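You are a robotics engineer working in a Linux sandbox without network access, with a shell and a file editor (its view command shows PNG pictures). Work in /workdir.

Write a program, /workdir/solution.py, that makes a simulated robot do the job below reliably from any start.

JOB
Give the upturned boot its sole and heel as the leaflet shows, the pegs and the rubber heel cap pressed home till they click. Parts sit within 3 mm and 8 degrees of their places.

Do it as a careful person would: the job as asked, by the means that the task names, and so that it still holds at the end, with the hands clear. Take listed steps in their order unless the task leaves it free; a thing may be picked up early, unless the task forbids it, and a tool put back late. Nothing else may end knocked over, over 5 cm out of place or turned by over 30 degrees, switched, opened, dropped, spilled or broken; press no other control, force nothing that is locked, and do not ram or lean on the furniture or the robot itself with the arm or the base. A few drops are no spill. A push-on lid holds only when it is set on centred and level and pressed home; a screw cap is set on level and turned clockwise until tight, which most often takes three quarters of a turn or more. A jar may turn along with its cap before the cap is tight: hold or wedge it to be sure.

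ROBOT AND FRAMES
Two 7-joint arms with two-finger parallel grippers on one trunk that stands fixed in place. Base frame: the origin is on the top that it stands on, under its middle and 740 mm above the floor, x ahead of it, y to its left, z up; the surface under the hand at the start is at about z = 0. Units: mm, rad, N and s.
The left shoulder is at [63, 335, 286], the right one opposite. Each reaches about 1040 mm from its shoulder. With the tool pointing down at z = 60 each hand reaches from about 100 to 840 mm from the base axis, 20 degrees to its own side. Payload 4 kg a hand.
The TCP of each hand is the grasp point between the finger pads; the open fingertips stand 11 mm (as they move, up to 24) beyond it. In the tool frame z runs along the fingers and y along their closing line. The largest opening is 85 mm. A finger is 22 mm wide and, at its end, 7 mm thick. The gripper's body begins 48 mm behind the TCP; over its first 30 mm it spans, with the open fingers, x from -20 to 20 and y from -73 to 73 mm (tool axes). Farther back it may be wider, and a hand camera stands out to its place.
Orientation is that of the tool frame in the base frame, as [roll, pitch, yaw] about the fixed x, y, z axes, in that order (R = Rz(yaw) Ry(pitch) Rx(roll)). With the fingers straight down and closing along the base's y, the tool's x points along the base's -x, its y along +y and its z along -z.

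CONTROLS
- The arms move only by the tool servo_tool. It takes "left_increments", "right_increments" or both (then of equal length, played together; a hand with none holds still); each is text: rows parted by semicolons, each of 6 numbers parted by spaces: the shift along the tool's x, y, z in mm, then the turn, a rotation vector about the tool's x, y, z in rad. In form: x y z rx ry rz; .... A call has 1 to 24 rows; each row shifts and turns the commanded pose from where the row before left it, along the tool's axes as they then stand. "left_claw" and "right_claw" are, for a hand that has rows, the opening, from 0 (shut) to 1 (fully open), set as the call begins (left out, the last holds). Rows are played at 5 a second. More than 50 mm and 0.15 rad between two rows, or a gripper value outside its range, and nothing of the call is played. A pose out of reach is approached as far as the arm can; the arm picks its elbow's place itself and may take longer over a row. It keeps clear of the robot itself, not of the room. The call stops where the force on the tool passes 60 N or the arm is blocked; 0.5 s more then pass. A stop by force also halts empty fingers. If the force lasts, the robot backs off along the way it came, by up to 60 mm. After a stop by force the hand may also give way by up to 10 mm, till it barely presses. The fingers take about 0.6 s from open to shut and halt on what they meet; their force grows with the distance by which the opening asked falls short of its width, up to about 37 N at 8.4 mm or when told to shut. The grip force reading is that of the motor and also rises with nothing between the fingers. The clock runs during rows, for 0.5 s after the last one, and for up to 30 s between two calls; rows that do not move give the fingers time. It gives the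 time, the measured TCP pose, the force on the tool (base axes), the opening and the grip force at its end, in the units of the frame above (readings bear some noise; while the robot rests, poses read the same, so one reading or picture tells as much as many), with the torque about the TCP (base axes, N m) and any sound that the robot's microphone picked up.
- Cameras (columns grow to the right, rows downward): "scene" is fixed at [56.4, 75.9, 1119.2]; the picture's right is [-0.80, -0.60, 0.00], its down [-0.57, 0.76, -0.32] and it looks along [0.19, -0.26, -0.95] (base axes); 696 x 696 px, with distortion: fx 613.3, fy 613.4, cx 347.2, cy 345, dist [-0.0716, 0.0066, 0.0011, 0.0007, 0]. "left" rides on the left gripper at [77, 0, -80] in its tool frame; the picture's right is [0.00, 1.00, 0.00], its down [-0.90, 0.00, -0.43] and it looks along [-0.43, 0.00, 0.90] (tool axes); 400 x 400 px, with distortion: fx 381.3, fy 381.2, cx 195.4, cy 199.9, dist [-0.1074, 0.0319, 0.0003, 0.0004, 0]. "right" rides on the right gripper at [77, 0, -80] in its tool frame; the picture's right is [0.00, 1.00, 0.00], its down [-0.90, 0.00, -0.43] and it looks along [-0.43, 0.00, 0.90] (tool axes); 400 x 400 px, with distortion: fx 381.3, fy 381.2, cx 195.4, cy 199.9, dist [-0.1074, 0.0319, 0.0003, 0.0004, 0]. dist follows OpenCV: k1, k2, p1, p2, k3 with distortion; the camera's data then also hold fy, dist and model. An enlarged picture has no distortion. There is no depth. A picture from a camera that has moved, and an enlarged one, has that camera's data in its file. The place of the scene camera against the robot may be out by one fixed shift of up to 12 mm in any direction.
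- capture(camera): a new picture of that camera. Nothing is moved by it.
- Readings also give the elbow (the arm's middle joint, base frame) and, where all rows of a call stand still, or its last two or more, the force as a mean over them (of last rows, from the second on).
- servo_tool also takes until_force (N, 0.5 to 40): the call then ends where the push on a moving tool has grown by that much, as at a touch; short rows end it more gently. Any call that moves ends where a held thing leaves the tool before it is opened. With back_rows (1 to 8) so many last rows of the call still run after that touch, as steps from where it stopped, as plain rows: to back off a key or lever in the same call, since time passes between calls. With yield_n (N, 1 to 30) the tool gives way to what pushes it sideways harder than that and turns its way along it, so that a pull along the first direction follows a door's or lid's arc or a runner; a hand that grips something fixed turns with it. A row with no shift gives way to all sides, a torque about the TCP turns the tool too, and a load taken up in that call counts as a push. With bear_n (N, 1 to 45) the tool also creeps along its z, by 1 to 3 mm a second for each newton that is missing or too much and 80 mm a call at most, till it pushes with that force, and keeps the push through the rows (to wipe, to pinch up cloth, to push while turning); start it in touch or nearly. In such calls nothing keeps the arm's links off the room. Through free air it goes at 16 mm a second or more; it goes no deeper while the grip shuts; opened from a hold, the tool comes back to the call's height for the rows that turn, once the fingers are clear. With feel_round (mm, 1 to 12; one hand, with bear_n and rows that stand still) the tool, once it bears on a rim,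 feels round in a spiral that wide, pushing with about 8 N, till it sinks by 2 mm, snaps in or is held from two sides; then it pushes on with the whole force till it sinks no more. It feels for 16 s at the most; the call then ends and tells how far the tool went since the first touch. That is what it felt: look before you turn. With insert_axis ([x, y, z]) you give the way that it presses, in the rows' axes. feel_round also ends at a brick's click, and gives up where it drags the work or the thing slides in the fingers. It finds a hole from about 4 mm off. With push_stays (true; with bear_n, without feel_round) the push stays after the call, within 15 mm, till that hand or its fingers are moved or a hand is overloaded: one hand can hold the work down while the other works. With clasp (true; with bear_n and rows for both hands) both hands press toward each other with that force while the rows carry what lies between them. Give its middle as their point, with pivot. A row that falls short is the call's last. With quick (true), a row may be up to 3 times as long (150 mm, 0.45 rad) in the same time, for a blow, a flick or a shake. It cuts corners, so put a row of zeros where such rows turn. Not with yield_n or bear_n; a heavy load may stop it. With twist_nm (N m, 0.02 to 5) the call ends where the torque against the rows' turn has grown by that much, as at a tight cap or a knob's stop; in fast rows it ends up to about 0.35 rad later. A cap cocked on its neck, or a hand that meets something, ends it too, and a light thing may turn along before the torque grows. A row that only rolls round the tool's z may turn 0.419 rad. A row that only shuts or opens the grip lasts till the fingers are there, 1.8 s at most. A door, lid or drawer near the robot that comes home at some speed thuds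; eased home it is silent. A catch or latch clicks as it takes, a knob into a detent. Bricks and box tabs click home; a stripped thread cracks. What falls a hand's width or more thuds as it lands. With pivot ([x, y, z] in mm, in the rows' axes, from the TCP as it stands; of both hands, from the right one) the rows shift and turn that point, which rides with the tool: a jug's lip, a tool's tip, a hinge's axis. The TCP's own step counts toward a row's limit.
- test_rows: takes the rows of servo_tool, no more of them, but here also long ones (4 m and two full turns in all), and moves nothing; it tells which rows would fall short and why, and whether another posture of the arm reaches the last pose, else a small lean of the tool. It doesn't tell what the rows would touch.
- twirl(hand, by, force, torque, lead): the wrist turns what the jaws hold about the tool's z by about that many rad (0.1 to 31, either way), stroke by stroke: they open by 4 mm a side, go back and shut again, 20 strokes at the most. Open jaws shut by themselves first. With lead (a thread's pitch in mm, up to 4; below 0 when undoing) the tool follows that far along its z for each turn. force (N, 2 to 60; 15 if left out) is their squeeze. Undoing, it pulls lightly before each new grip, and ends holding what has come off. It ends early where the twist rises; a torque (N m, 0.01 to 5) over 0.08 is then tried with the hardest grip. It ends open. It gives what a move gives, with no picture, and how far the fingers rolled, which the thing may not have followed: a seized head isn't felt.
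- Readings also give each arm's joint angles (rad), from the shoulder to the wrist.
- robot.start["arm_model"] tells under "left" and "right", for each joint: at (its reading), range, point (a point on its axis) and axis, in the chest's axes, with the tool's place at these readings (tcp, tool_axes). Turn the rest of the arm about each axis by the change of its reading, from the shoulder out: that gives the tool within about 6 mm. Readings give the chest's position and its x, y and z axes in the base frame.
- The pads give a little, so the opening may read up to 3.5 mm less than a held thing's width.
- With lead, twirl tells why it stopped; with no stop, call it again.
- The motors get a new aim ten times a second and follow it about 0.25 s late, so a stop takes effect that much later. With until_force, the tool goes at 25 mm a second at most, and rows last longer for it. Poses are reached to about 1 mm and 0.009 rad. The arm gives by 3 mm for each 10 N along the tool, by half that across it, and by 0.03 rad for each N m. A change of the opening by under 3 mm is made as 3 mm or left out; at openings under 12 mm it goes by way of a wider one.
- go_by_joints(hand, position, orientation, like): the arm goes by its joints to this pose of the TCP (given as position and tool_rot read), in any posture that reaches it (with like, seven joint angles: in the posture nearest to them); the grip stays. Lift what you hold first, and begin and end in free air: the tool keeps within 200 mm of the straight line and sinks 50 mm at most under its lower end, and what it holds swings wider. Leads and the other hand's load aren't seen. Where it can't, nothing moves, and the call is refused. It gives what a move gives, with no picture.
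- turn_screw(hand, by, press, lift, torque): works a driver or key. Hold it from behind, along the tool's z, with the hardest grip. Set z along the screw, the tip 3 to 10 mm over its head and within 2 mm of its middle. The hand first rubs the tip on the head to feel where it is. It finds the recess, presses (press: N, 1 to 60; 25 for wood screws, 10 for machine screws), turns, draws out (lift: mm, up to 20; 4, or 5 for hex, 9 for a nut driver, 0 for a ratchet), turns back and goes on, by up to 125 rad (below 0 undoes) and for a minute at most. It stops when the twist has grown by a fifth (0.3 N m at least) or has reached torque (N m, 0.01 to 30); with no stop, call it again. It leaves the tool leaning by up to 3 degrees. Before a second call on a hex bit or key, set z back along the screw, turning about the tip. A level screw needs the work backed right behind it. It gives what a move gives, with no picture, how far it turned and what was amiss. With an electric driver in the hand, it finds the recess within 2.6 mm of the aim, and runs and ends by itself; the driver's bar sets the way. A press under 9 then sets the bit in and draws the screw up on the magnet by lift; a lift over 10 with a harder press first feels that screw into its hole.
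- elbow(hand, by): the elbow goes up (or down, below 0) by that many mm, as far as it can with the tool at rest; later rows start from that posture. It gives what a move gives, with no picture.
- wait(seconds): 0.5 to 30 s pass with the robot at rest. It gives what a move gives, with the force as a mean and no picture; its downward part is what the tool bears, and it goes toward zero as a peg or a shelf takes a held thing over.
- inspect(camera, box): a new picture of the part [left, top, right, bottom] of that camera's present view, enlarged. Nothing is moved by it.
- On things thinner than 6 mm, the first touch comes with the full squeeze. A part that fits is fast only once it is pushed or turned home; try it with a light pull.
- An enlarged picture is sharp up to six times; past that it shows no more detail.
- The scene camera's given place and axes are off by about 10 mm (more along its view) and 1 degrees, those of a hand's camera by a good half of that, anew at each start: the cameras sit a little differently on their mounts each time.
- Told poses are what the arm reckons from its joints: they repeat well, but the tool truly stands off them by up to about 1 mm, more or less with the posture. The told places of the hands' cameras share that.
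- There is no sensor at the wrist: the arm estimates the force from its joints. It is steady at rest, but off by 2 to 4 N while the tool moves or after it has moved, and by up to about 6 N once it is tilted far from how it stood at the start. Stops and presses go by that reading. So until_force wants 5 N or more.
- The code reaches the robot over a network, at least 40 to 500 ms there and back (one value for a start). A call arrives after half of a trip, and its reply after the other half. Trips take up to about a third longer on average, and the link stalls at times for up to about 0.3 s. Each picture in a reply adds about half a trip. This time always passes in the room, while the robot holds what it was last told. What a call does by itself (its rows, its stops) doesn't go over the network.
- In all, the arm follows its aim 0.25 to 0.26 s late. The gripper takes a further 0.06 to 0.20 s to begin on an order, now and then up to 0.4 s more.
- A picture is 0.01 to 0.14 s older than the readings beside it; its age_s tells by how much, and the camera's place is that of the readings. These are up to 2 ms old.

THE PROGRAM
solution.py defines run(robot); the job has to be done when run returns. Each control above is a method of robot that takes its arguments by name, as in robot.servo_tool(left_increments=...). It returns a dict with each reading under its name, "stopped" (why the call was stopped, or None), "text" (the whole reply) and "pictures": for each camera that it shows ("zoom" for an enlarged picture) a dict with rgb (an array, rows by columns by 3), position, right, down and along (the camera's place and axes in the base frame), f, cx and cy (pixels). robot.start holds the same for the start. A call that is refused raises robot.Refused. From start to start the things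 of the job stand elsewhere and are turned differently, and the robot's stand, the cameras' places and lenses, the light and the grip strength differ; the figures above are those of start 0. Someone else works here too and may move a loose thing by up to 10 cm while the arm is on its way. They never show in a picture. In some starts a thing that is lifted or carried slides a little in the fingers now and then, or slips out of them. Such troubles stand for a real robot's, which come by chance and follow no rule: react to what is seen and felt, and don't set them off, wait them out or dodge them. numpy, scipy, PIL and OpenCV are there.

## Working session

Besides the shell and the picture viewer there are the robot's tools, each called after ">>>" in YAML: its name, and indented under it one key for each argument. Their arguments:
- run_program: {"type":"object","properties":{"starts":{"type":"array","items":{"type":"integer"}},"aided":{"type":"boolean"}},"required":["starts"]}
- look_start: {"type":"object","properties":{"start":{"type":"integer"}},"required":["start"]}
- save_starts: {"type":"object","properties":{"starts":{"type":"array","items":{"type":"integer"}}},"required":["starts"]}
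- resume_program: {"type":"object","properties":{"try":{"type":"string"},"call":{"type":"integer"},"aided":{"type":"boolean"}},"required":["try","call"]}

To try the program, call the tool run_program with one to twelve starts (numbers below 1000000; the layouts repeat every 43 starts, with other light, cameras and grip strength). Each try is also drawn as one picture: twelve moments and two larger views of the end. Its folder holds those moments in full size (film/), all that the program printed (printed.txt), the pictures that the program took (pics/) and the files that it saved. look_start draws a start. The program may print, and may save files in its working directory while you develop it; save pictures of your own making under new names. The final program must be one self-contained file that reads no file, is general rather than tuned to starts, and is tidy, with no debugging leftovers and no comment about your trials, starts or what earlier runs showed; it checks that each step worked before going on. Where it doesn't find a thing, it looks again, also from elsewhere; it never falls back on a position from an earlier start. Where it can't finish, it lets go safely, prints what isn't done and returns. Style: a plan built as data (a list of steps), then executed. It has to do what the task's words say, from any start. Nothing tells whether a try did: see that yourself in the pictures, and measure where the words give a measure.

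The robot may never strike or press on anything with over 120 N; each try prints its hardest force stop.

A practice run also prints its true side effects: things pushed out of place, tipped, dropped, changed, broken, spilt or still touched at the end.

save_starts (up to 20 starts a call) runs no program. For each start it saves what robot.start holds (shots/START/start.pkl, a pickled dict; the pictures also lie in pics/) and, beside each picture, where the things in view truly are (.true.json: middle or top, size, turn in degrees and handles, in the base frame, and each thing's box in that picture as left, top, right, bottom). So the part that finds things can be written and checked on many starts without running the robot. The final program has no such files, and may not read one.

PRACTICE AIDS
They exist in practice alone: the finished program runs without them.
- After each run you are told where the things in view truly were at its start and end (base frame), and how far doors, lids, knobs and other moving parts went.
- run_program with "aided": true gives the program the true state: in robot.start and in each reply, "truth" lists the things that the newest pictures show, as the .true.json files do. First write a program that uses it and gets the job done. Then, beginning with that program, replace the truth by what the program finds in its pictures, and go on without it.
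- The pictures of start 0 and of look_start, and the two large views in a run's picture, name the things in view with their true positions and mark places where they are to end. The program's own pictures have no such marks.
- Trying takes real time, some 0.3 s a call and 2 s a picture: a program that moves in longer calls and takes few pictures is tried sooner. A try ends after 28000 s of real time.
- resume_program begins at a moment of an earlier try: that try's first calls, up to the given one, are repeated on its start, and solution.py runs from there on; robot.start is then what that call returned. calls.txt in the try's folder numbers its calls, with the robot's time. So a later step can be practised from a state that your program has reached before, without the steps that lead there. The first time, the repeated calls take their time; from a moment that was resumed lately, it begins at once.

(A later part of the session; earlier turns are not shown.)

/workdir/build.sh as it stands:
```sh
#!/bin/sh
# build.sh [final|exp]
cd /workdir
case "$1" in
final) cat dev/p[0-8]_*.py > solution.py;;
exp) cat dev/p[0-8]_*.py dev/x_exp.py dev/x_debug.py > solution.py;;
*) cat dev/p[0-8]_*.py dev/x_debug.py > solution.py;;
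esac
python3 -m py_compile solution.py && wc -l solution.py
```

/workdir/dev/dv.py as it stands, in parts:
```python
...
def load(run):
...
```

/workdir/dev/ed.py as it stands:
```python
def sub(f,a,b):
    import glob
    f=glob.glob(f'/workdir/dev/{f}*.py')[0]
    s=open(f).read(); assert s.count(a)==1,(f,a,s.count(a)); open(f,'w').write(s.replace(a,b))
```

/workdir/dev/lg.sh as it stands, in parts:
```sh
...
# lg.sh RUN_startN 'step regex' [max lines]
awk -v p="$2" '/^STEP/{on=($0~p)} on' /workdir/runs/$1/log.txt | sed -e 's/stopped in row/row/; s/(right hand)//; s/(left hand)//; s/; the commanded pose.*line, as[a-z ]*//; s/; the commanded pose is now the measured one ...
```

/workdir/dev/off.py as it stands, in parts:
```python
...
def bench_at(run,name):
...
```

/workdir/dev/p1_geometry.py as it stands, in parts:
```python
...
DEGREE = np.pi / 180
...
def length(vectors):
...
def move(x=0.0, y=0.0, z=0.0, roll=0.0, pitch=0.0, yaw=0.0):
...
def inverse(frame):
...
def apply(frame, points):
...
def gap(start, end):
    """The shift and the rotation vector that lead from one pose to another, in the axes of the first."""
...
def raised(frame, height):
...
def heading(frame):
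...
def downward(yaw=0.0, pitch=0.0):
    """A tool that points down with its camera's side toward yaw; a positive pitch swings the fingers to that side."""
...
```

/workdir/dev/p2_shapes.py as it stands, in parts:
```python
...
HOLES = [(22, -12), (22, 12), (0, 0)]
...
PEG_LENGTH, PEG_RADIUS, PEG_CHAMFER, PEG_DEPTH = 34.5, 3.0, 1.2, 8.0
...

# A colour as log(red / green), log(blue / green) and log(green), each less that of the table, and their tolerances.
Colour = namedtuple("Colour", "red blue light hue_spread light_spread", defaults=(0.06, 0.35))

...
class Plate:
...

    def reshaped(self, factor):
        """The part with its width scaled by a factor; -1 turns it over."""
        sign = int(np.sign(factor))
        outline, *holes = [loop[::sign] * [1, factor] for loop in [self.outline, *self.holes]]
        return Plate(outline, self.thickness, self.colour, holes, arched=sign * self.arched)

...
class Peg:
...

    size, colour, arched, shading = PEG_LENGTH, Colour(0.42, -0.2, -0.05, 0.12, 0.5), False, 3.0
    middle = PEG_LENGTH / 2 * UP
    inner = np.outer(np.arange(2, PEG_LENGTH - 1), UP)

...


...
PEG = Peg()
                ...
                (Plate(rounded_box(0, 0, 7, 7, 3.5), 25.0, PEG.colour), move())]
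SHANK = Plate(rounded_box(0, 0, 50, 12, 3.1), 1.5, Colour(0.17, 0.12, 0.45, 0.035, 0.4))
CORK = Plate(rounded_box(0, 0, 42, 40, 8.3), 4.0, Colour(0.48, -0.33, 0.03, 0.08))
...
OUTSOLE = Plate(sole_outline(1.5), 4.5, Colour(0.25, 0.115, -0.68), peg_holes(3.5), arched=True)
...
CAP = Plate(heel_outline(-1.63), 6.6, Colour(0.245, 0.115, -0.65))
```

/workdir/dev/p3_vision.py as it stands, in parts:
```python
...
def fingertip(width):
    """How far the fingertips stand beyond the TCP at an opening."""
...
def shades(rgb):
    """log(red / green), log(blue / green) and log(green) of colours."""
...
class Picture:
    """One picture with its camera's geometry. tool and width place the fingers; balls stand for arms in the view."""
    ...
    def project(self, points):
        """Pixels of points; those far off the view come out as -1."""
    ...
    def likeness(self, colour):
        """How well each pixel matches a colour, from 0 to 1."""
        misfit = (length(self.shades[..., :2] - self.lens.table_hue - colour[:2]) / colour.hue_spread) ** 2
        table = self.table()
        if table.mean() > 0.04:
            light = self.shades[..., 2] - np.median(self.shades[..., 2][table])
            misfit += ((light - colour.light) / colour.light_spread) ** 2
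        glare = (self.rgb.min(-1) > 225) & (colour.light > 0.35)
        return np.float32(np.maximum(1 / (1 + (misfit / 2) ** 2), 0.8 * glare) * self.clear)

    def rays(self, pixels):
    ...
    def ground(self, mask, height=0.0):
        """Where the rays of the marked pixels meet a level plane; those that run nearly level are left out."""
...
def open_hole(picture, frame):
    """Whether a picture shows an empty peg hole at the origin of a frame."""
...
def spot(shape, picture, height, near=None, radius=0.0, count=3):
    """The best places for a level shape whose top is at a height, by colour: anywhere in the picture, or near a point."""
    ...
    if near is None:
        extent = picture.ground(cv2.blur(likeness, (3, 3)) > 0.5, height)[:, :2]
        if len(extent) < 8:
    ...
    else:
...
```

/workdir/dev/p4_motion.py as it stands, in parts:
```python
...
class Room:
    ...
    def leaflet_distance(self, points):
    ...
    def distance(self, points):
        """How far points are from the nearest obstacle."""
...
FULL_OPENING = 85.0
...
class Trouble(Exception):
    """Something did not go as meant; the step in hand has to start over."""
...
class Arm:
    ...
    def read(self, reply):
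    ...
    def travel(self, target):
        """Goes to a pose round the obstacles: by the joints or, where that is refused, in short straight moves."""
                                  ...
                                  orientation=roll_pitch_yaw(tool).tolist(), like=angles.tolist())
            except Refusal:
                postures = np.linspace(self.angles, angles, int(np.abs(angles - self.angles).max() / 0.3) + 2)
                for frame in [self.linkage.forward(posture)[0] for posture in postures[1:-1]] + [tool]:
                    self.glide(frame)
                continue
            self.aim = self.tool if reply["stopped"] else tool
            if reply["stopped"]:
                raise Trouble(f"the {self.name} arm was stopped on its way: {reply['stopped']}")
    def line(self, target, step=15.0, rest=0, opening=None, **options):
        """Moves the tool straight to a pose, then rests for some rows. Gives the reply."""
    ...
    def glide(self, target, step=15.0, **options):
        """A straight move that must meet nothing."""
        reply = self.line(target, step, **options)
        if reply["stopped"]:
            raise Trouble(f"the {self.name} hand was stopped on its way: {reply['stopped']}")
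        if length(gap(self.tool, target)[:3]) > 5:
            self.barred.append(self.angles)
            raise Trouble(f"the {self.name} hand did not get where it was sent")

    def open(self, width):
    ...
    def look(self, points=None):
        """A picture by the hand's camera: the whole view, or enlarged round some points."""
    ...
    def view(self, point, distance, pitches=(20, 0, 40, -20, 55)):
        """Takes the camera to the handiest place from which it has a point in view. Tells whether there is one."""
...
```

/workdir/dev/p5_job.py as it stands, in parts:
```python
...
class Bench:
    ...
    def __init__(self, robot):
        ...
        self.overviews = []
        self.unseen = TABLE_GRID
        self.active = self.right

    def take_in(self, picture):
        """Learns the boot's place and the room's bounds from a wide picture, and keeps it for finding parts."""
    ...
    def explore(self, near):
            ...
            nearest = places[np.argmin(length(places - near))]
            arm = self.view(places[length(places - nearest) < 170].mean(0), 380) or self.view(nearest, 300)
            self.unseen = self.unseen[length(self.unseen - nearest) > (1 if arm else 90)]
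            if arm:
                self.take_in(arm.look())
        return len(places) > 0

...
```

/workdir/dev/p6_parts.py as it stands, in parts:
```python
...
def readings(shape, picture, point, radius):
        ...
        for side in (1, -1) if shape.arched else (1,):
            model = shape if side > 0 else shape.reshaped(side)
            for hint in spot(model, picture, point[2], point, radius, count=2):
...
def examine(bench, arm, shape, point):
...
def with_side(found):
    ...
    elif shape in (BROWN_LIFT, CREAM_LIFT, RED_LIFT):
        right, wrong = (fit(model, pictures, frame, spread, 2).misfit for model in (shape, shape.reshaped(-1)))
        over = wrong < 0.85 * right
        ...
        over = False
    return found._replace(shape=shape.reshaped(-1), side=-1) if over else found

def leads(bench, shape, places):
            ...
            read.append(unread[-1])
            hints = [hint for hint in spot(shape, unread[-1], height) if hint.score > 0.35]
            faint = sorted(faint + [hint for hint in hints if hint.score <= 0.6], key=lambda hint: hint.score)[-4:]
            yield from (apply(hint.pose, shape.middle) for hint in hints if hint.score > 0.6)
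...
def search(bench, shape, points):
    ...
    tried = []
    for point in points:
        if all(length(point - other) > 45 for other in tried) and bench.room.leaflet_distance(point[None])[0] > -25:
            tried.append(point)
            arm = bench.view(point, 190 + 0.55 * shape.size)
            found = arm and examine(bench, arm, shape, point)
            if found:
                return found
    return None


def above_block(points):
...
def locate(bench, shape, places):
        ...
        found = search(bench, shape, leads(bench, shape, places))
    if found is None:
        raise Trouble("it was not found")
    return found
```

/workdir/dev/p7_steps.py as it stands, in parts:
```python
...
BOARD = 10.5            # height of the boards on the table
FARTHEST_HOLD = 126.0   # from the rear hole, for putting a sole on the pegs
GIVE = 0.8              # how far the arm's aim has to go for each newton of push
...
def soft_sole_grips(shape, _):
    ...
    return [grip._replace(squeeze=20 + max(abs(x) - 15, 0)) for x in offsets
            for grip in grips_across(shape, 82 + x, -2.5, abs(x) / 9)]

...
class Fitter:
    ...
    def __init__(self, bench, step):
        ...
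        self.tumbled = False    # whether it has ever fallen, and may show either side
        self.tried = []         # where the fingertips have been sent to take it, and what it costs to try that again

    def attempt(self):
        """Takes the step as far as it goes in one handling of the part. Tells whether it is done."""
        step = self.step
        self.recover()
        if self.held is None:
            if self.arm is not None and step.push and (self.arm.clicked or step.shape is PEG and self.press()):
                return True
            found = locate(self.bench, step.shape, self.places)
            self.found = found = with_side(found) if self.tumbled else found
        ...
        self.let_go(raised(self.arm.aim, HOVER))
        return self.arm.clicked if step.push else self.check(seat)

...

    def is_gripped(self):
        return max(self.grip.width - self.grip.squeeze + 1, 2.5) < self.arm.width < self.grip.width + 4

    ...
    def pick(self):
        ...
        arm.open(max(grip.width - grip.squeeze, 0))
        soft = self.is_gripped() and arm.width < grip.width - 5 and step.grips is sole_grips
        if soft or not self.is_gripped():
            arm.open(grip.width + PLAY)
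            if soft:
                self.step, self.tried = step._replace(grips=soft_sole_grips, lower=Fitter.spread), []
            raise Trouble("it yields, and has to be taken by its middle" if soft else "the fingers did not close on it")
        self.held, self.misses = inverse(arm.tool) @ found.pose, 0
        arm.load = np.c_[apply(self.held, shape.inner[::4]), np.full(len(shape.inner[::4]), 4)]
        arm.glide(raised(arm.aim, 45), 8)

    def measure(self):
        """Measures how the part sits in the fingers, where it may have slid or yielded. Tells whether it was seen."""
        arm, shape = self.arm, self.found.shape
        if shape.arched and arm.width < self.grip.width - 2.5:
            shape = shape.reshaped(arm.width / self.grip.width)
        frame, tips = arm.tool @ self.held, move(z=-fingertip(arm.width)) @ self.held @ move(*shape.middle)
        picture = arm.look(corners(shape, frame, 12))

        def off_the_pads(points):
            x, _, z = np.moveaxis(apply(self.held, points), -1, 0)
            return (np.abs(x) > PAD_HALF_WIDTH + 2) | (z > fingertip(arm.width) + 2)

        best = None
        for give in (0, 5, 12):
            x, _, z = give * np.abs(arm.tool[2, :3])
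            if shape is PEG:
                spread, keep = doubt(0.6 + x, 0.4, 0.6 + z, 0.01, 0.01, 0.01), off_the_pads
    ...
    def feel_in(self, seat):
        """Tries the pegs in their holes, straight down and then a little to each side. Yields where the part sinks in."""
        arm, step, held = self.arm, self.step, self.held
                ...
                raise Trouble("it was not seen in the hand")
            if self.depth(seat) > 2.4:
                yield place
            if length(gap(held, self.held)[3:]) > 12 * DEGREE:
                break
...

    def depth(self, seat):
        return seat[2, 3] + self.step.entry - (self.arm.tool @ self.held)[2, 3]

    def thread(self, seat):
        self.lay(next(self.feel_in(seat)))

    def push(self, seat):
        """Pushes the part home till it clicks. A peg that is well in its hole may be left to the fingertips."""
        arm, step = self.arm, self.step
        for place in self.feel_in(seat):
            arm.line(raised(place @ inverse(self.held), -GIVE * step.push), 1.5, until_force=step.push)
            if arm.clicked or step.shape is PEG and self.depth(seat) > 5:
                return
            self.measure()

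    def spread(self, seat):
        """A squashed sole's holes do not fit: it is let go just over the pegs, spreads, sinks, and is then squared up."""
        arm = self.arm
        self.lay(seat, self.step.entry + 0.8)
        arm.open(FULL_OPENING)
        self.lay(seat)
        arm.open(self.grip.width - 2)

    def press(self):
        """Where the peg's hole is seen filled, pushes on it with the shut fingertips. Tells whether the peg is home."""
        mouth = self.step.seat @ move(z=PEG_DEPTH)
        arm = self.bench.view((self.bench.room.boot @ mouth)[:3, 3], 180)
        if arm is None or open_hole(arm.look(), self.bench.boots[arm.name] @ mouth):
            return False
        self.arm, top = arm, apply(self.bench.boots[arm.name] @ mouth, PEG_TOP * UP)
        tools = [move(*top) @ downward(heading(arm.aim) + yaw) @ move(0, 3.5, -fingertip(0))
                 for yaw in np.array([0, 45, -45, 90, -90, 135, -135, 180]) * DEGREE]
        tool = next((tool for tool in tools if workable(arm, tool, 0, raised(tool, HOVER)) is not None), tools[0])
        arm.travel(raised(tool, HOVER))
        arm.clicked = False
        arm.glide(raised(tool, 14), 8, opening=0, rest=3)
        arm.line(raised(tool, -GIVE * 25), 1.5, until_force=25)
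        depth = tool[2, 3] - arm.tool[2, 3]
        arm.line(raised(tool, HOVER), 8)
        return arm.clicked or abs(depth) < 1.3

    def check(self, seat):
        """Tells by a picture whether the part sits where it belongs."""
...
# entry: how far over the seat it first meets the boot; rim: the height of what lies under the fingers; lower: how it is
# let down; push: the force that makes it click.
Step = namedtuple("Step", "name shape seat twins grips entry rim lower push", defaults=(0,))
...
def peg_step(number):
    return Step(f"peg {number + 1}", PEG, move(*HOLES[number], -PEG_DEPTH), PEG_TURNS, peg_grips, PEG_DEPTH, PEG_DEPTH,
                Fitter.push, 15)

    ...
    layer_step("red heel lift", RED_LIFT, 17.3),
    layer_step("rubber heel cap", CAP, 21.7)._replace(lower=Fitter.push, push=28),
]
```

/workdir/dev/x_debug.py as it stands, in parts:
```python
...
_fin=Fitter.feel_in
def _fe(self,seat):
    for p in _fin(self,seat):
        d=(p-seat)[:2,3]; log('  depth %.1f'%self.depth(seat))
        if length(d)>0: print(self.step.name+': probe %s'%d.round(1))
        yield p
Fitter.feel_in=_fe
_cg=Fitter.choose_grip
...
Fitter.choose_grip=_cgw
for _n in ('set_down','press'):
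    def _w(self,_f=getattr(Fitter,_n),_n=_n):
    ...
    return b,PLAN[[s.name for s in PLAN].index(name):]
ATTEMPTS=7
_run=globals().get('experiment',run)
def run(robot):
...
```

View /workdir/pics/a.png

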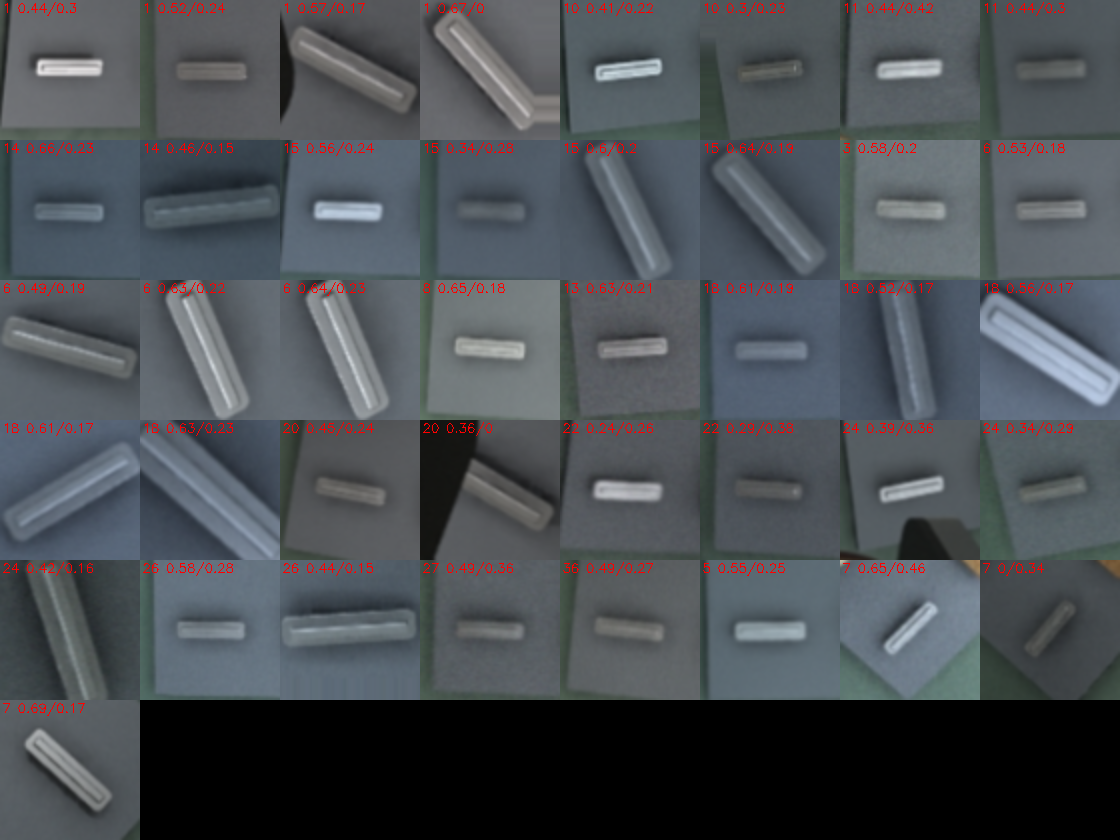

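```bash
cd /workdir/dev && cat > t.py <<'EOF'
from off import *
import glob,os,json,sys
old=Picture.likeness
def mk(hs,ls,hue,win):
    def like(self,colour):
        around=shades(np.float32(cv2.medianBlur(np.uint8(self.rgb),win)))
        ch=(self.shades-around)
        out=(length(ch[...,:2])/hs)**2+(np.maximum(ch[...,2],0)/ls)**2
        mis=(length(self.shades[...,:2]-self.lens.table_hue-colour[:2])/hue)**2
        return np.float32(np.maximum(1/(1+(mis/2)**2),self.rgb.min(-1)>225)*out/(1+out)*self.clear)
    return like
cases=[]
for run in sorted(glob.glob('/workdir/runs/041_*')+glob.glob('/workdir/runs/038_*')):
    run=os.path.basename(run)
    if not os.path.exists(f'/workdir/runs/{run}/states.pkl'): continue
    states,start=pickle.load(open(f'/workdir/runs/{run}/states.pkl','rb'))
    if 'steel shank' not in states: continue
    st=states['steel shank']; b=bench_at(run,'steel shank')
    n=int(run.split('start')[1])
    things=json.load(open(glob.glob(f'/workdir/shots/{n}/pics/*scene.true.json')[0]))['things']
    c=np.array([t for t in things if 'shank' in t['name']][0]['centre'],float)
    for data,nm,tool,width,clear in st['overviews']:
        p=Picture(data,b.arms[nm].lens,tool,width); p.clear=np.float32(clear)
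        px=p.project(c)
        vis=not(px.min()<20 or px.max()>380 or p.clear[int(px[1]),int(px[0])]<0.9)
        cases.append((n,b,p,c,vis))
for par in [None,(0.04,0.12,0.06,61),(0.03,0.08,0.05,61),(0.05,0.1,0.045,61),(0.04,0.08,0.08,61)]:
    Picture.likeness=old if par is None else mk(*par)
    T=[];F=[]
    for n,b,p,c,vis in cases:
        hs=spot(SHANK,p,18.5); pts=[apply(h.pose,SHANK.middle) for h in hs]
        d=[length(q[:2]-c[:2]) for q in pts]
        if vis: T.append(max([h.score for h,e in zip(hs,d) if e<25],default=0))
        F+=[(round(h.score,2),n,q.round()[:2].tolist()) for h,e,q in zip(hs,d,pts) if e>25 and b.room.distance(q[None])[0]>0 and b.room.leaflet_distance(q[None])[0]>0]
    print(par,'true',np.sort(T)[:10].round(2),np.median(T).round(2),'\n   false',sorted(F)[::-1][:8],sum(f[0]>0.35 for f in F),len(cases))
EOF
python3 t.py
```

```text
None true [0.   0.24 0.29 0.3  0.34 0.34 0.36 0.39 0.41 0.42] 0.52 
   false [(0.39, 24, [603.0, 413.0]), (0.38, 22, [-27.0, -374.0]), (0.38, 18, [552.0, 431.0]), (0.36, 27, [204.0, -602.0]), (0.33, 22, [389.0, 641.0]), (0.33, 7, [-179.0, -549.0]), (0.32, 6, [-71.0, 404.0]), (0.31, 7, [21.0, -406.0])] 4 128
(0.04, 0.12, 0.06, 61) true [0.   0.   0.   0.   0.   0.36 0.42 0.46 0.46 0.47] 0.61 
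   false [(0.67, 11, [326.0, 441.0]), (0.65, 7, [39.0, 62.0]), (0.64, 36, [271.0, 45.0]), (0.64, 15, [272.0, 224.0]), (0.64, 11, [334.0, 415.0]), (0.62, 15, [361.0, 113.0]), (0.6, 18, [348.0, -158.0]), (0.59, 7, [33.0, 130.0])] 159 128
(0.03, 0.08, 0.05, 61) true [0.   0.   0.41 0.42 0.43 0.45 0.5  0.51 0.54 0.55] 0.64 
   false [(0.67, 15, [272.0, 224.0]), (0.65, 7, [39.0, 62.0]), (0.63, 36, [271.0, 45.0]), (0.62, 15, [361.0, 114.0]), (0.61, 11, [326.0, 440.0]), (0.6, 7, [20.0, 153.0]), (0.59, 36, [273.0, 69.0]), (0.59, 7, [34.0, 130.0])] 98 128
(0.05, 0.1, 0.045, 61) true [0.37 0.39 0.42 0.46 0.46 0.47 0.5  0.51 0.54 0.54] 0.68 
   false [(0.65, 15, [272.0, 224.0]), (0.59, 36, [271.0, 45.0]), (0.58, 7, [39.0, 62.0]), (0.57, 15, [361.0, 114.0]), (0.56, 36, [272.0, 69.0]), (0.55, 7, [19.0, 153.0]), (0.54, 11, [326.0, 440.0]), (0.54, 7, [35.0, 128.0])] 70 128
(0.04, 0.08, 0.08, 61) true [0.   0.   0.   0.   0.   0.   0.   0.45 0.46 0.47] 0.61 
   false [(0.68, 13, [262.0, -186.0]), (0.68, 11, [334.0, 415.0]), (0.68, 11, [326.0, 442.0]), (0.65, 36, [271.0, 43.0]), (0.65, 18, [348.0, -157.0]), (0.62, 7, [39.0, 62.0]), (0.61, 15, [361.0, 112.0]), (0.58, 7, [33.0, 130.0])] 222 128
```

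```bash
cd /workdir/dev && python3 - <<'EOF'
s=open('t.py').read()
s=s.replace("""        return np.float32(np.maximum(1/(1+(mis/2)**2),self.rgb.min(-1)>225)*out/(1+out)*self.clear)""",
"""        busy=out/(1+out); plain=1-cv2.blur(np.float32((length(ch[...,:2])/0.06)**2+(ch[...,2]/0.25)**2>1),(win,win))
        new=np.maximum(1/(1+(mis/2)**2),self.rgb.min(-1)>225)*busy*self.clear
        return np.float32([new*plain**2,(new+old(self,colour))/2,new*plain**3*1.3,(new*plain**2+old(self,colour))/2][mode])""").replace("def mk(hs,ls,hue,win)","def mk(hs,ls,hue,win,mode)")
s=s.replace("[None,(0.04,0.12,0.06,61),(0.03,0.08,0.05,61),(0.05,0.1,0.045,61),(0.04,0.08,0.08,61)]","[(0.05,0.1,0.045,61,m) for m in range(4)]+[(0.05,0.1,0.035,61,0)]")
open('t.py','w').write(s)
EOF
python3 t.py
```

```text
(0.05, 0.1, 0.045, 61, 0) true [0. 0. 0. 0. 0. 0. 0. 0. 0. 0.] 0.0 
   false [(0.34, 27, [-42.0, 393.0]), (0.33, 7, [107.0, 522.0]), (0.32, 6, [-71.0, 408.0]), (0.27, 36, [-29.0, 392.0]), (0.27, 7, [-161.0, -423.0]), (0.26, 36, [279.0, -4.0]), (0.26, 1, [229.0, -508.0]), (0.25, 20, [312.0, 13.0])] 0 128
(0.05, 0.1, 0.045, 61, 1) true [0.28 0.36 0.36 0.39 0.4  0.43 0.47 0.48 0.51 0.51] 0.6 
   false [(0.43, 15, [273.0, 224.0]), (0.41, 36, [271.0, 45.0]), (0.41, 24, [604.0, 413.0]), (0.38, 14, [225.0, 77.0]), (0.37, 22, [-27.0, -375.0]), (0.36, 36, [273.0, 70.0]), (0.36, 13, [227.0, 77.0]), (0.36, 3, [226.0, 77.0])] 8 128
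(0.05, 0.1, 0.045, 61, 2) true [0. 0. 0. 0. 0. 0. 0. 0. 0. 0.] 0.0 
   false [(0.42, 27, [-42.0, 393.0]), (0.4, 6, [-71.0, 408.0]), (0.36, 7, [107.0, 522.0]), (0.35, 7, [-161.0, -423.0]), (0.34, 36, [-30.0, 392.0]), (0.31, 20, [317.0, 18.0]), (0.31, 7, [-23.0, -365.0]), (0.29, 3, [-30.0, 397.0])] 3 128
(0.05, 0.1, 0.045, 61, 3) true [0.   0.23 0.23 0.25 0.25 0.26 0.26 0.28 0.3  0.32] 0.4 
   false [(0.32, 6, [-71.0, 405.0]), (0.29, 22, [-27.0, -375.0]), (0.26, 27, [205.0, -602.0]), (0.26, 7, [-301.0, -296.0]), (0.24, 27, [-23.0, -373.0]), (0.23, 24, [600.0, 410.0]), (0.23, 7, [-181.0, -552.0]), (0.23, 7, [-219.0, 323.0])] 0 128
(0.05, 0.1, 0.035, 61, 0) true [0. 0. 0. 0. 0. 0. 0. 0. 0. 0.] 0.0 
   false [(0.34, 7, [107.0, 523.0]), (0.3, 6, [-71.0, 408.0]), (0.29, 27, [-42.0, 393.0]), (0.26, 7, [101.0, 499.0]), (0.25, 36, [279.0, -4.0]), (0.24, 1, [229.0, -508.0]), (0.22, 26, [315.0, 10.0]), (0.21, 13, [-39.0, 331.0])] 0 128
```

```bash
cd /workdir && ls runs/042_start37 | head -20; grep -v "^   fit" runs/042_start37/log.txt | sed -e 's/stopped in row/row/; s/; the commanded pose.*//; s/  */ /g' | awk '/depth/{n++} n==1' | cut -c1-170 | head -14; cat runs/042_start37/printed.txt | head -20
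```

```text
calls.txt
debug.pkl
film
film.png
log.txt
pics
printed.txt
solution.py
states.pkl
 depth 3.8
 r line t161 #24 [305.1 103.6 184.5] err [ 0.01 0.08 -0.7 0.05 0.18 -0.18] w5.4 F[3. 2. 2.] 
 r line t162 #25 [305.1 103.6 184.5] err [ 0.01 0.08 -0.2 0.05 0.18 -0.18] w15.0 F[ 1. -1. -1.] {'opening': 15.0} 
 r line t164 #26 [305.1 103.6 203.8] err [ 0.44 -0.17 -0.45 0.05 0.24 -0.18] w15.0 F[ 0. -0. -2.] 
 r line t166 #28 [305.1 103.6 203.8] err [-0.27 0.01 0.25 0.05 0.18 -0.18] w0.0 F[ 1. 1. -1.] {'opening': 0.0} 
 r line t168 #29 [305.1 103.6 191.8] err [ 1.09 0.13 -5.15 0.05 0.52 -0.18] w0.0 F[1. 2. 7.] {'until_force': 25.0} 
 r line t169 #30 [305.1 103.6 188.8] err [ 2.1 0.47 -7.05 0.05 0.75 -0.18] w0.0 F[1. 1. 9.] {'until_force': 25.0} 
 r line t170 #31 [305.1 103.6 185.8] err [ 1.6 -0.39 -6.35 0.05 0.64 -0.18] w0.0 F[ 1. -0. 10.] {'until_force': 25.0} heard: snap
 r line t172 #32 [305.1 103.6 227.8] err [-0.32 -0.08 -0.05 0.05 0.24 -0.18] w0.0 F[ 0. -0. -1.] 
 r line t173 #33 [305.1 103.6 227.8] err [-0.32 -0.08 0.15 0.05 0.24 -0.18] w15.0 F[ 0. -0. -1.] {'opening': 15.0} 
 r line t174 #34 [305.1 103.6 272.8] err [-0.01 -0.14 -0.05 0.05 0.01 -0.18] w15.0 F[ 0. -0. -1.] 
STEP peg 2 call 34
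 r travel t178 #35 [224.4 -79.5 170.2] err [-0.35 0.3 -0.46 0.21 0.06 -0.18] w15.0 F[ 1. 1. -1.] 
 r line t180 #36 [224.4 -79.5 170.2] err [-0.26 0.25 -0.26 0.21 -0. -0.18] w85.3 F[ 1. 1. -1.] {'opening': 85.0} 
depth 3.8 err [0.66 0.39] lean (310.52 97.06 139.67 | -12.42 10.06 74.19) 0.51 pic 10
   6 [1.09 0.15 0.85] [1.1 1.8 6.7] False 
   9 [2.09 0.5  1.95] [1.4 0.8 9.3] False 
   12 [ 1.59 -0.36  5.65] [ 1.3 -0.2  9.6] True 
depth 3.0 err [-0.22 -0.1 ] lean (325.20 99.77 140.25 | 4.56 14.25 60.90) 0.92 pic 16
   6 [ 0.81 -0.31  0.71] [ 1.7 -0.7  6.3] False 
   9 [ 1.23 -0.03  2.41] [ 1.6 -0.2  8.7] False 
   12 [ 0.72 -0.23  6.71] [ 0.6 -0.2  8.8] True 
depth 3.8 err [-0.36 -0.12] lean (314.89 118.10 139.68 | 5.88 14.00 105.78) 0.96 pic 22
   6 [ 1.75 -0.3   0.32] [1.3 2.  7.5] False 
   9 [ 2.14 -0.29  0.76] [ 1.   2.8 10.5] False 
   12 [2.85 0.41 4.9 ] [ 1.3  0.  10.6] True 
```

```bash
cd /workdir && awk '/^def experiment/{on=1} /^# ---- development/{on=0} on' runs/042_start37/solution.py
```

```text
def experiment(robot):
    b,plan=restore(robot,'041_start37','peg 1')
    def push(self,seat):
        arm=self.arm; place=next(self.feel_in(seat)); d=self.depth(seat); T=arm.tool.copy(); e=gap(place@inverse(self.held),T)
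        arm.aim=arm.aim
        arm.line(raised(place@inverse(self.held),self.step.entry-d),2,rest=2)
        arm.open(15); peg=T@self.held; self.held=None; arm.load=NO_BALLS
        top=apply(peg,PEG_LENGTH*UP); tool=raised(arm.aim,top[2]-apply(arm.aim,fingertip(0)*UP)[2])
        arm.glide(raised(tool,6),5)
        p=arm.look(corners(PEG,peg,12)); f=fit(PEG,[p],peg,doubt(2,2,1,0.15,0.15,0.01),4,lambda q:q[...,2]>6)
        _bi.print('depth %.1f'%d,'err',e[:2],'lean',show(f.pose),'%.2f'%f.support,'pic',p.n)
        arm.open(0)
        for k in (6,9,12,15):
            r=arm.line(raised(tool,-k),1.5,until_force=25); _bi.print('  ',k,gap(tool,arm.tool)[:3],arm.force,arm.clicked,'stop' if r['stopped'] else '')
            if arm.clicked: break
        arm.line(raised(tool,30),8); self.held=np.eye(4)
    for st in plan[:3]:
        ft=Fitter(b,st._replace(lower=push)); ft.attempt(); b.room.pegs.append(st.seat[:2,3])
```

```bash
cd /workdir/dev && cat > /tmp/e1.py <<'EOF'
from ed import *
# shapes
sub('p2','''# A colour as log(red / green), log(blue / green) and log(green), each less that of the table, and their tolerances.
Colour = namedtuple("Colour", "red blue light hue_spread light_spread", defaults=(0.06, 0.35))''',
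'''# A colour as log(red / green), log(blue / green) and log(green), each less that of the table, and their tolerances.
Colour = namedtuple("Colour", "red blue light hue_spread light_spread shiny", defaults=(0.06, 0.35, False))''')
sub('p2','Colour(0.17, 0.12, 0.45, 0.035, 0.4))','Colour(0.17, 0.12, 0.45, 0.035, 0.4, shiny=True))')
sub('p2','''    def reshaped(self, factor):
        """The part with its width scaled by a factor; -1 turns it over."""
        sign = int(np.sign(factor))
        outline, *holes = [loop[::sign] * [1, factor] for loop in [self.outline, *self.holes]]
''','''    def reshaped(self, along, across):
        """The part with its length and its width scaled; -1 across turns it over."""
        sign, centre = int(np.sign(across)), self.middle[:2] * [1, 0]
        outline, *holes = [(loop[::sign] - centre) * [along, across] + centre for loop in [self.outline, *self.holes]]
''')
sub('p2','size, colour, arched, shading = PEG_LENGTH, Colour(0.42, -0.2, -0.05, 0.12, 0.5), False, 3.0\n',
 'colour, arched, shading = Colour(0.42, -0.2, -0.05, 0.12, 0.5), False, 3.0\n    size = top = PEG_LENGTH\n')
sub('p6','shape.reshaped(side)','shape.reshaped(1, side)')
sub('p6','(shape, shape.reshaped(-1)))','(shape, shape.reshaped(1, -1)))')
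sub('p6','shape=shape.reshaped(-1), side=-1','shape=shape.reshaped(1, -1), side=-1')
# vision
sub('p3','''        """How well each pixel matches a colour, from 0 to 1."""
        misfit = (length(self.shades[..., :2] - self.lens.table_hue - colour[:2]) / colour.hue_spread) ** 2
        table = self.table()
        if table.mean() > 0.04:
            light = self.shades[..., 2] - np.median(self.shades[..., 2][table])
            misfit += ((light - colour.light) / colour.light_spread) ** 2
        glare = (self.rgb.min(-1) > 225) & (colour.light > 0.35)
        return np.float32(np.maximum(1 / (1 + (misfit / 2) ** 2), 0.8 * glare) * self.clear)
''','''        """How well each pixel matches a colour, from 0 to 1. A shiny one also counts by standing out from its ground."""
        misfit = hue_misfit = (length(self.shades[..., :2] - self.lens.table_hue - colour[:2]) / colour.hue_spread) ** 2
        table = self.table()
        if table.mean() > 0.04:
            light = self.shades[..., 2] - np.median(self.shades[..., 2][table])
            misfit = hue_misfit + ((light - colour.light) / colour.light_spread) ** 2
        glare = (self.rgb.min(-1) > 225) & (colour.light > 0.35)
        match = np.maximum(1 / (1 + (misfit / 2) ** 2), 0.8 * glare)
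        if colour.shiny:
            change = self.shades - shades(np.float32(cv2.medianBlur(np.uint8(self.rgb), 61)))
            contrast = (length(change[..., :2]) / 0.05) ** 2 + (np.maximum(change[..., 2], 0) / 0.1) ** 2
            match = (match + np.maximum(1 / (1 + (hue_misfit / 3.3) ** 2), glare) * contrast / (1 + contrast)) / 2
        return np.float32(match * self.clear)
''')
sub('p3','cv2.blur(likeness, (3, 3)) > 0.5','cv2.blur(likeness, (3, 3)) > 0.4')
# motion
sub('p4','''            except Refusal:
                postures''','''            except Refusal:
                self.barred.append(angles)
                postures''')
sub('p4','''                    self.glide(frame)
                continue
''','''                    self.glide(frame)
                self.barred.pop()
                continue
''')
sub('p4','''        """A straight move that must meet nothing."""
        reply = self.line(target, step, **options)
        if reply["stopped"]:
            raise Trouble(f"the {self.name} hand was stopped on its way: {reply['stopped']}")
        if length(gap(self.tool, target)[:3]) > 5:
            self.barred.append(self.angles)
            raise Trouble(f"the {self.name} hand did not get where it was sent")
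''','''        """A straight move that must meet nothing. Where it ends off its target, the rest is made up once."""
        for tolerance in (2, 5):
            reply = self.line(target, step, **options)
            if reply["stopped"]:
                raise Trouble(f"the {self.name} hand was stopped on its way: {reply['stopped']}")
            if length(gap(self.tool, target)[:3]) < tolerance:
                return
            self.aim = self.tool
        self.barred.append(self.angles)
        raise Trouble(f"the {self.name} hand did not get where it was sent")
''')
# bench
sub('p5','''        self.unseen = TABLE_GRID
        self.active = self.right
''','''        self.unseen = TABLE_GRID
        self.searched = []      # where the part that is being looked for is not
        self.active = self.right
''')
sub('p5','''            arm = self.view(places[length(places - nearest) < 170].mean(0), 380) or self.view(nearest, 300)
            self.unseen = self.unseen[length(self.unseen - nearest) > (1 if arm else 90)]
            if arm:
                self.take_in(arm.look())
''','''            self.unseen = self.unseen[length(self.unseen - nearest) > 90]
            arm = self.view(places[length(places - nearest) < 170].mean(0), 380) or self.view(nearest, 300)
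            if arm:
                self.take_in(arm.look())
''')
sub('p6','''    tried = []
    for point in points:
        if all(length(point - other) > 45 for other in tried) and bench.room.leaflet_distance(point[None])[0] > -25:
            tried.append(point)
            arm = bench.view(point, 190 + 0.55 * shape.size)
            found = arm and examine(bench, arm, shape, point)
            if found:
                return found
    return None
''','''    for point in points:
        new = all(shape is not sought or length(point - other) > 45 for sought, other in bench.searched)
        if new and bench.room.distance(point[None])[0] > -25:
            arm = bench.view(point, 190 + 0.55 * shape.size)
            bench.searched.append((shape, point))
            found = arm and examine(bench, arm, shape, point)
            if found:
                return found
    return None
''')
sub('p6','if hint.score > 0.35]','if hint.score > 0.3]')
sub('p6','key=lambda hint: hint.score)[-4:]','key=lambda hint: hint.score)[-5:]')
sub('p6','''    if found is None:
        raise Trouble("it was not found")
''','''    bench.searched = []
    if found is None:
        bench.unseen = TABLE_GRID
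        raise Trouble("it was not found")
''')
# steps
sub('p7','''            if self.arm is not None and step.push and (self.arm.clicked or step.shape is PEG and self.press()):
                return True
''','''            if self.arm is not None and step.push and (self.arm.clicked or self.hole_filled() and self.press()):
                return True
''')
sub('p7','return self.arm.clicked if step.push else self.check(seat)','return (self.arm.clicked or self.press()) if step.push else self.check(seat)')
sub('p7','''    def is_gripped(self):
        return max''','''    def is_squashed(self):
        return self.step.shape is OUTSOLE and self.arm.width < self.grip.width - 5

    def is_gripped(self):
        """Whether the part is between the fingers. The opening tells, unless the part yields to them."""
        if self.is_squashed():
            return self.measure()
        return max''')
sub('p7','''        soft = self.is_gripped() and arm.width < grip.width - 5 and step.grips is sole_grips
        if soft or not self.is_gripped():
            arm.open(grip.width + PLAY)
            if soft:
                self.step, self.tried = step._replace(grips=soft_sole_grips, lower=Fitter.spread), []
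            raise Trouble("it yields, and has to be taken by its middle" if soft else "the fingers did not close on it")
        self.held, self.misses = inverse(arm.tool) @ found.pose, 0
        arm.load = np.c_[apply(self.held, shape.inner[::4]), np.full(len(shape.inner[::4]), 4)]
        arm.glide(raised(arm.aim, 45), 8)
''','''        self.held, self.misses = inverse(arm.tool) @ found.pose, 0
        if self.is_squashed() and step.grips is sole_grips:
            self.step, self.tried = step._replace(grips=soft_sole_grips), []
            if grip.cost < 3.5 or not 60 < inverse(self.held)[0, 3] < 105:
                self.let_go(approach(arm.aim, 24))
                raise Trouble("it yields, and has to be taken by its middle")
        if not self.is_gripped():
            self.let_go(approach(arm.aim, 24))
            raise Trouble("the fingers did not close on it")
        arm.load = np.c_[apply(self.held, shape.inner[::4]), np.full(len(shape.inner[::4]), 4)]
        self.lift()

    def lift(self):
        """Lifts the part. One that hangs askew on a peg is levelled first, or it would draw the peg out."""
        arm, step, seat = self.arm, self.step, self.bench.boots[self.arm.name] @ self.step.seat
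        holes = apply(inverse(seat) @ arm.tool @ self.held, np.c_[HOLES, np.zeros(3)])
        if step.entry > step.rim and length(holes[:, :2] - HOLES).min() < 2.5 and holes[:, 2].min() < step.entry:
            arm.line(raised(seat, min(holes[:, 2].max(), step.entry + 1)) @ inverse(self.held), 1.5, until_force=7)
        arm.glide(raised(arm.aim, 45), 8)
''')
sub('p7','''            if grip.cost < 3.5 or not 60 < inverse(self.held)[0, 3] < 105:
                self.let_go(approach(arm.aim, 24))
                raise Trouble("it yields, and has to be taken by its middle")
''','''            if abs(grip.tool[0, 3] - SOLE_BALANCE) > 12:
                self.let_go(approach(arm.aim, 24))
                raise Trouble("it yields, and has to be taken by its middle")
''')
sub('p7','grips_across(shape, 82 + x, -2.5','grips_across(shape, SOLE_BALANCE + x, -2.5')
sub('p7','FARTHEST_HOLD = 126.0','SOLE_BALANCE = 82.0     # where a sole balances\nFARTHEST_HOLD = 126.0')
sub('p7','''        if shape.arched and arm.width < self.grip.width - 2.5:
            shape = shape.reshaped(arm.width / self.grip.width)
''','''        if self.step.shape in (OUTSOLE, CAP) and arm.width < self.grip.width - (2.5 if shape.arched else 1):
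            shape = shape.reshaped(*1 + ((arm.width + 0.2) / self.grip.width - 1) * self.held[1, :2] ** 2)
''')
sub('p7','''Yields where the part sinks in."""''','''Gives where the part sinks in."""''')
sub('p7','''            if self.depth(seat) > 2.4:
                yield place
''','''            if seat[2, 3] + step.entry - (arm.tool @ self.held)[2, 3] > min(2.4, 0.3 * step.entry):
                return place
''')
s=open('p7_steps.py').read()
a=s.index('    def depth(self, seat):'); b=s.index('    def check(self, seat):')
s=s[:a]+'''    def thread(self, seat):
        """Slides the part down the pegs.

        A squashed sole's holes do not fit them: it is let go just over them, spreads, sinks, and is then squared up.
        """
        if not self.is_squashed():
            return self.lay(self.feel_in(seat))
        self.lay(seat, self.step.entry + 0.8)
        self.arm.open(FULL_OPENING)
        self.lay(seat)
        self.arm.open(self.grip.width - 2)
        self.step, self.tried = self.step._replace(grips=sole_grips), []

    def hole_filled(self):
        """Whether the part is a peg, and something is seen in its hole."""
        mouth = self.step.seat @ move(z=PEG_DEPTH)
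        arm = self.step.shape is PEG and self.bench.view((self.bench.room.boot @ mouth)[:3, 3], 180)
        self.arm = arm or self.arm
        return bool(arm) and not open_hole(arm.look(), self.bench.boots[arm.name] @ mouth)

    def press(self):
        """Pushes on the part with the shut fingertips, harder and harder till it clicks. Tells whether it is home."""
        arm, step = self.arm, self.step
        top = apply(self.bench.boots[arm.name] @ step.seat, (*step.shape.middle[:2], step.shape.top))
        tools = [move(*top) @ downward(heading(arm.aim) + yaw * DEGREE) @ move(z=-fingertip(0))
                 for yaw in (0, 45, -45, 90, -90, 135, -135, 180)]
        tool = next((tool for tool in tools if workable(arm, tool, 0, raised(tool, HOVER)) is not None), tools[0])
        arm.travel(raised(tool, HOVER))
        arm.clicked = False
        arm.glide(raised(tool, step.entry + 6), 8, opening=0, rest=3)
        for overshoot in np.arange(1, GIVE * step.push, 3):
            sideways = (arm.aim - arm.tool)[:2, 3] * (overshoot > 1)     # the arm swerves as it pushes
            if arm.line(move(*sideways, -overshoot) @ tool, 1.5, until_force=20)["stopped"] or arm.clicked:
                break
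        depth = tool[2, 3] - arm.tool[2, 3]
        arm.line(raised(tool, HOVER), 8)
        return arm.clicked or step.shape is PEG and abs(depth) < 1.3

'''+s[b:]
s=s.replace("Fitter.push, 15)","Fitter.feel_in, 22)").replace("_replace(lower=Fitter.push, push=28)","_replace(lower=Fitter.feel_in, push=36)").replace("push: the force that makes it click.","push: the most force with which it is then pressed, to make it click.")
open('p7_steps.py','w').write(s)
s=open('x_debug.py').read()
a=s.index('def _fe(self,seat):'); b=s.index('Fitter.feel_in=_fe')
s=s[:a]+'''def _fe(self,seat):
    p=_fin(self,seat); d=(p-seat)[:2,3]; log('  depth %.1f'%(seat[2,3]+self.step.entry-(self.arm.tool@self.held)[2,3]))
    if length(d)>0: print(self.step.name+': probe %s'%d.round(1))
    return p
PLAN=[s._replace(lower=_fe) if s.lower is _fin else s for s in PLAN]
'''+s[b:]
s=s.replace("('set_down','press')","('set_down',)")
open('x_debug.py','w').write(s)
EOF
PYTHONPATH=. python3 /tmp/e1.py && cd .. && cat > dev/x_exp.py <<'EOF'
def experiment(robot):
    b,plan=restore(robot,'041_start20','rubber heel cap')
    _bi.print(execute(b,plan)[1])
EOF
./build.sh exp; grep STEP runs/041_start20/log.txt | tail -2;  grep STEP runs/041_start27/log.txt | tail -1; grep STEP runs/041_start26/log.txt | tail -1; grep STEP runs/041_start25/log.txt | head -1
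```

```text
1814 solution.py
STEP red heel lift call 282
STEP rubber heel cap call 303
STEP rubber heel cap call 321
STEP rubber outsole call 213
STEP peg 1 call 46
```

```bash
cd /workdir && python3 - <<'EOF'
s=open('dev/x_debug.py').read()
s=s.replace("ATTEMPTS=7\n",'''def auto(robot,*runs):
    best=[]
    for run in runs:
        states,start=_pk.load(open(f'/workdir/runs/{run}/states.pkl','rb'))
        for name,st in states.items():
            best.append((sum(length(np.array(robot.start[n+'_position'])-st['arms'][n]['aim'][:3,3]) for n in ('left','right') if n+'_position' in robot.start),run,name))
    d,run,name=min(best); _bi.print(run,name,round(d,1))
    return restore(robot,run,name)
ATTEMPTS=7
''')
open('dev/x_debug.py','w').write(s)
EOF
cat > dev/x_exp.py <<'EOF'
def experiment(robot):
    b,plan=auto(robot,'041_start20','041_start26','041_start25','041_start22','041_start27')
    _bi.print([s.name for s in execute(b,plan[:3 if plan[0].shape is PEG else 1])[1]])
EOF
./build.sh exp; grep STEP runs/041_start22/log.txt | tail -1
```

```text
1822 solution.py
STEP steel shank call 110
```

>>> resume_program:
  try: "041_start20"
  call: 303

```text
start 20: the program ran to its end; ended at 672 s after 26 calls; force stops 0; side effects: none; picture: runs/044_start20/film.png
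truly, at the start (base frame, mm): leather midsole middle [368.0, 288.0, 23.0], turned -86.0 degrees; rubber outsole middle [204.0, 40.0, 10.0], turned 18.0 degrees; brown heel lift middle [445.0, -355.0, 19.0], turned -102.0 degrees; cream heel lift middle [479.0, -189.0, 19.0], turned -102.0 degrees; red heel lift middle [462.0, -272.0, 19.0], turned -102.0 degrees; steel shank middle [382.0, -170.0, 19.0], turned -102.0 degrees; cork filler middle [365.0, -253.0, 19.0], turned -102.0 degrees; beech peg middle [240.0, -86.0, 21.0], turned -96.0 degrees; beech peg middle [236.0, -126.0, 21.0], turned -96.0 degrees; beech peg middle [232.0, -166.0, 21.0], turned -96.0 degrees; rubber heel cap middle [347.0, -336.0, 21.0], turned -102.0 degrees; leaflet middle [646.0, 70.0, 133.0], turned -89.0 degrees; heel board middle [409.0, -262.0, 9.0], turned -102.0 degrees
truly, at the end (base frame, mm): leather midsole middle [318.0, 46.0, 150.0], turned -90.0 degrees; rubber outsole middle [317.0, 47.0, 154.0], turned -90.0 degrees; brown heel lift middle [316.0, 115.0, 154.0], turned -90.0 degrees; cream heel lift middle [316.0, 115.0, 159.0], turned -90.0 degrees; red heel lift middle [317.0, 115.0, 163.0], turned -90.0 degrees; beech peg middle [329.0, 104.0, 152.0], turned -90.0 degrees; rubber heel cap middle [317.0, 113.0, 170.0], turned -90.0 degrees; sole board middle [294.0, 311.0, 14.0], turned -93.0 degrees; peg block middle [236.0, -126.0, 8.0], turned -96.0 degrees; leaflet middle [646.0, 70.0, 133.0], turned -89.0 degrees
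041_start20 rubber heel cap 0.8
[]
```

>>> resume_program:
  try: "041_start25"
  call: 46

```text
start 25: the program ran to its end; ended at 644 s after 292 calls; force stops 0; side effects: none; picture: runs/045_start25/film.png
truly, at the start (base frame, mm): leather midsole middle [492.0, 392.0, 12.0], turned 146.0 degrees; rubber outsole middle [226.0, 302.0, 6.0], turned -94.0 degrees; brown heel lift middle [477.0, -296.0, 19.0], turned -93.0 degrees; cream heel lift middle [485.0, -127.0, 19.0], turned -93.0 degrees; red heel lift middle [481.0, -212.0, 19.0], turned -93.0 degrees; steel shank middle [386.0, -123.0, 19.0], turned -93.0 degrees; cork filler middle [382.0, -208.0, 19.0], turned -93.0 degrees; rubber heel cap middle [377.0, -293.0, 21.0], turned -93.0 degrees; leaflet middle [641.0, 67.0, 133.0], turned -90.0 degrees; heel board middle [427.0, -210.0, 9.0], turned -93.0 degrees
truly, at the end (base frame, mm): leather midsole middle [492.0, 392.0, 12.0], turned 146.0 degrees; rubber outsole middle [226.0, 302.0, 6.0], turned -94.0 degrees; brown heel lift middle [477.0, -296.0, 19.0], turned -93.0 degrees; cream heel lift middle [485.0, -127.0, 19.0], turned -93.0 degrees; red heel lift middle [481.0, -212.0, 19.0], turned -93.0 degrees; steel shank middle [386.0, -123.0, 19.0], turned -93.0 degrees; cork filler middle [382.0, -208.0, 19.0], turned -93.0 degrees; beech peg middle [306.0, 106.0, 154.0], turned -70.0 degrees; beech peg middle [233.0, 155.0, 3.0], turned 114.0 degrees; beech peg middle [329.0, 104.0, 152.0], turned -46.0 degrees; rubber heel cap middle [377.0, -293.0, 21.0], turned -93.0 degrees; peg block middle [204.0, -69.0, 8.0], turned -70.0 degrees; sole board middle [412.0, 305.0, 14.0], turned -95.0 degrees;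 heel board middle [427.0, -210.0, 9.0], turned -93.0 degrees; leaflet middle [641.0, 67.0, 133.0], turned -90.0 degrees
041_start25 peg 1 1.0
['peg 3']
peg 1: probe [1.4 0. ] @168 | peg 1: the pegs did not find the holes @260x2 | peg 1: set_down @292 | refused @415x2 | peg 3: the left hand stop in row 3: LEFT; the commanded pose is  @422 | peg 3: it does not lie where it was seen @533 | peg 3: set_down @581x2 | peg 3: the left arm has no free way @621x2
```

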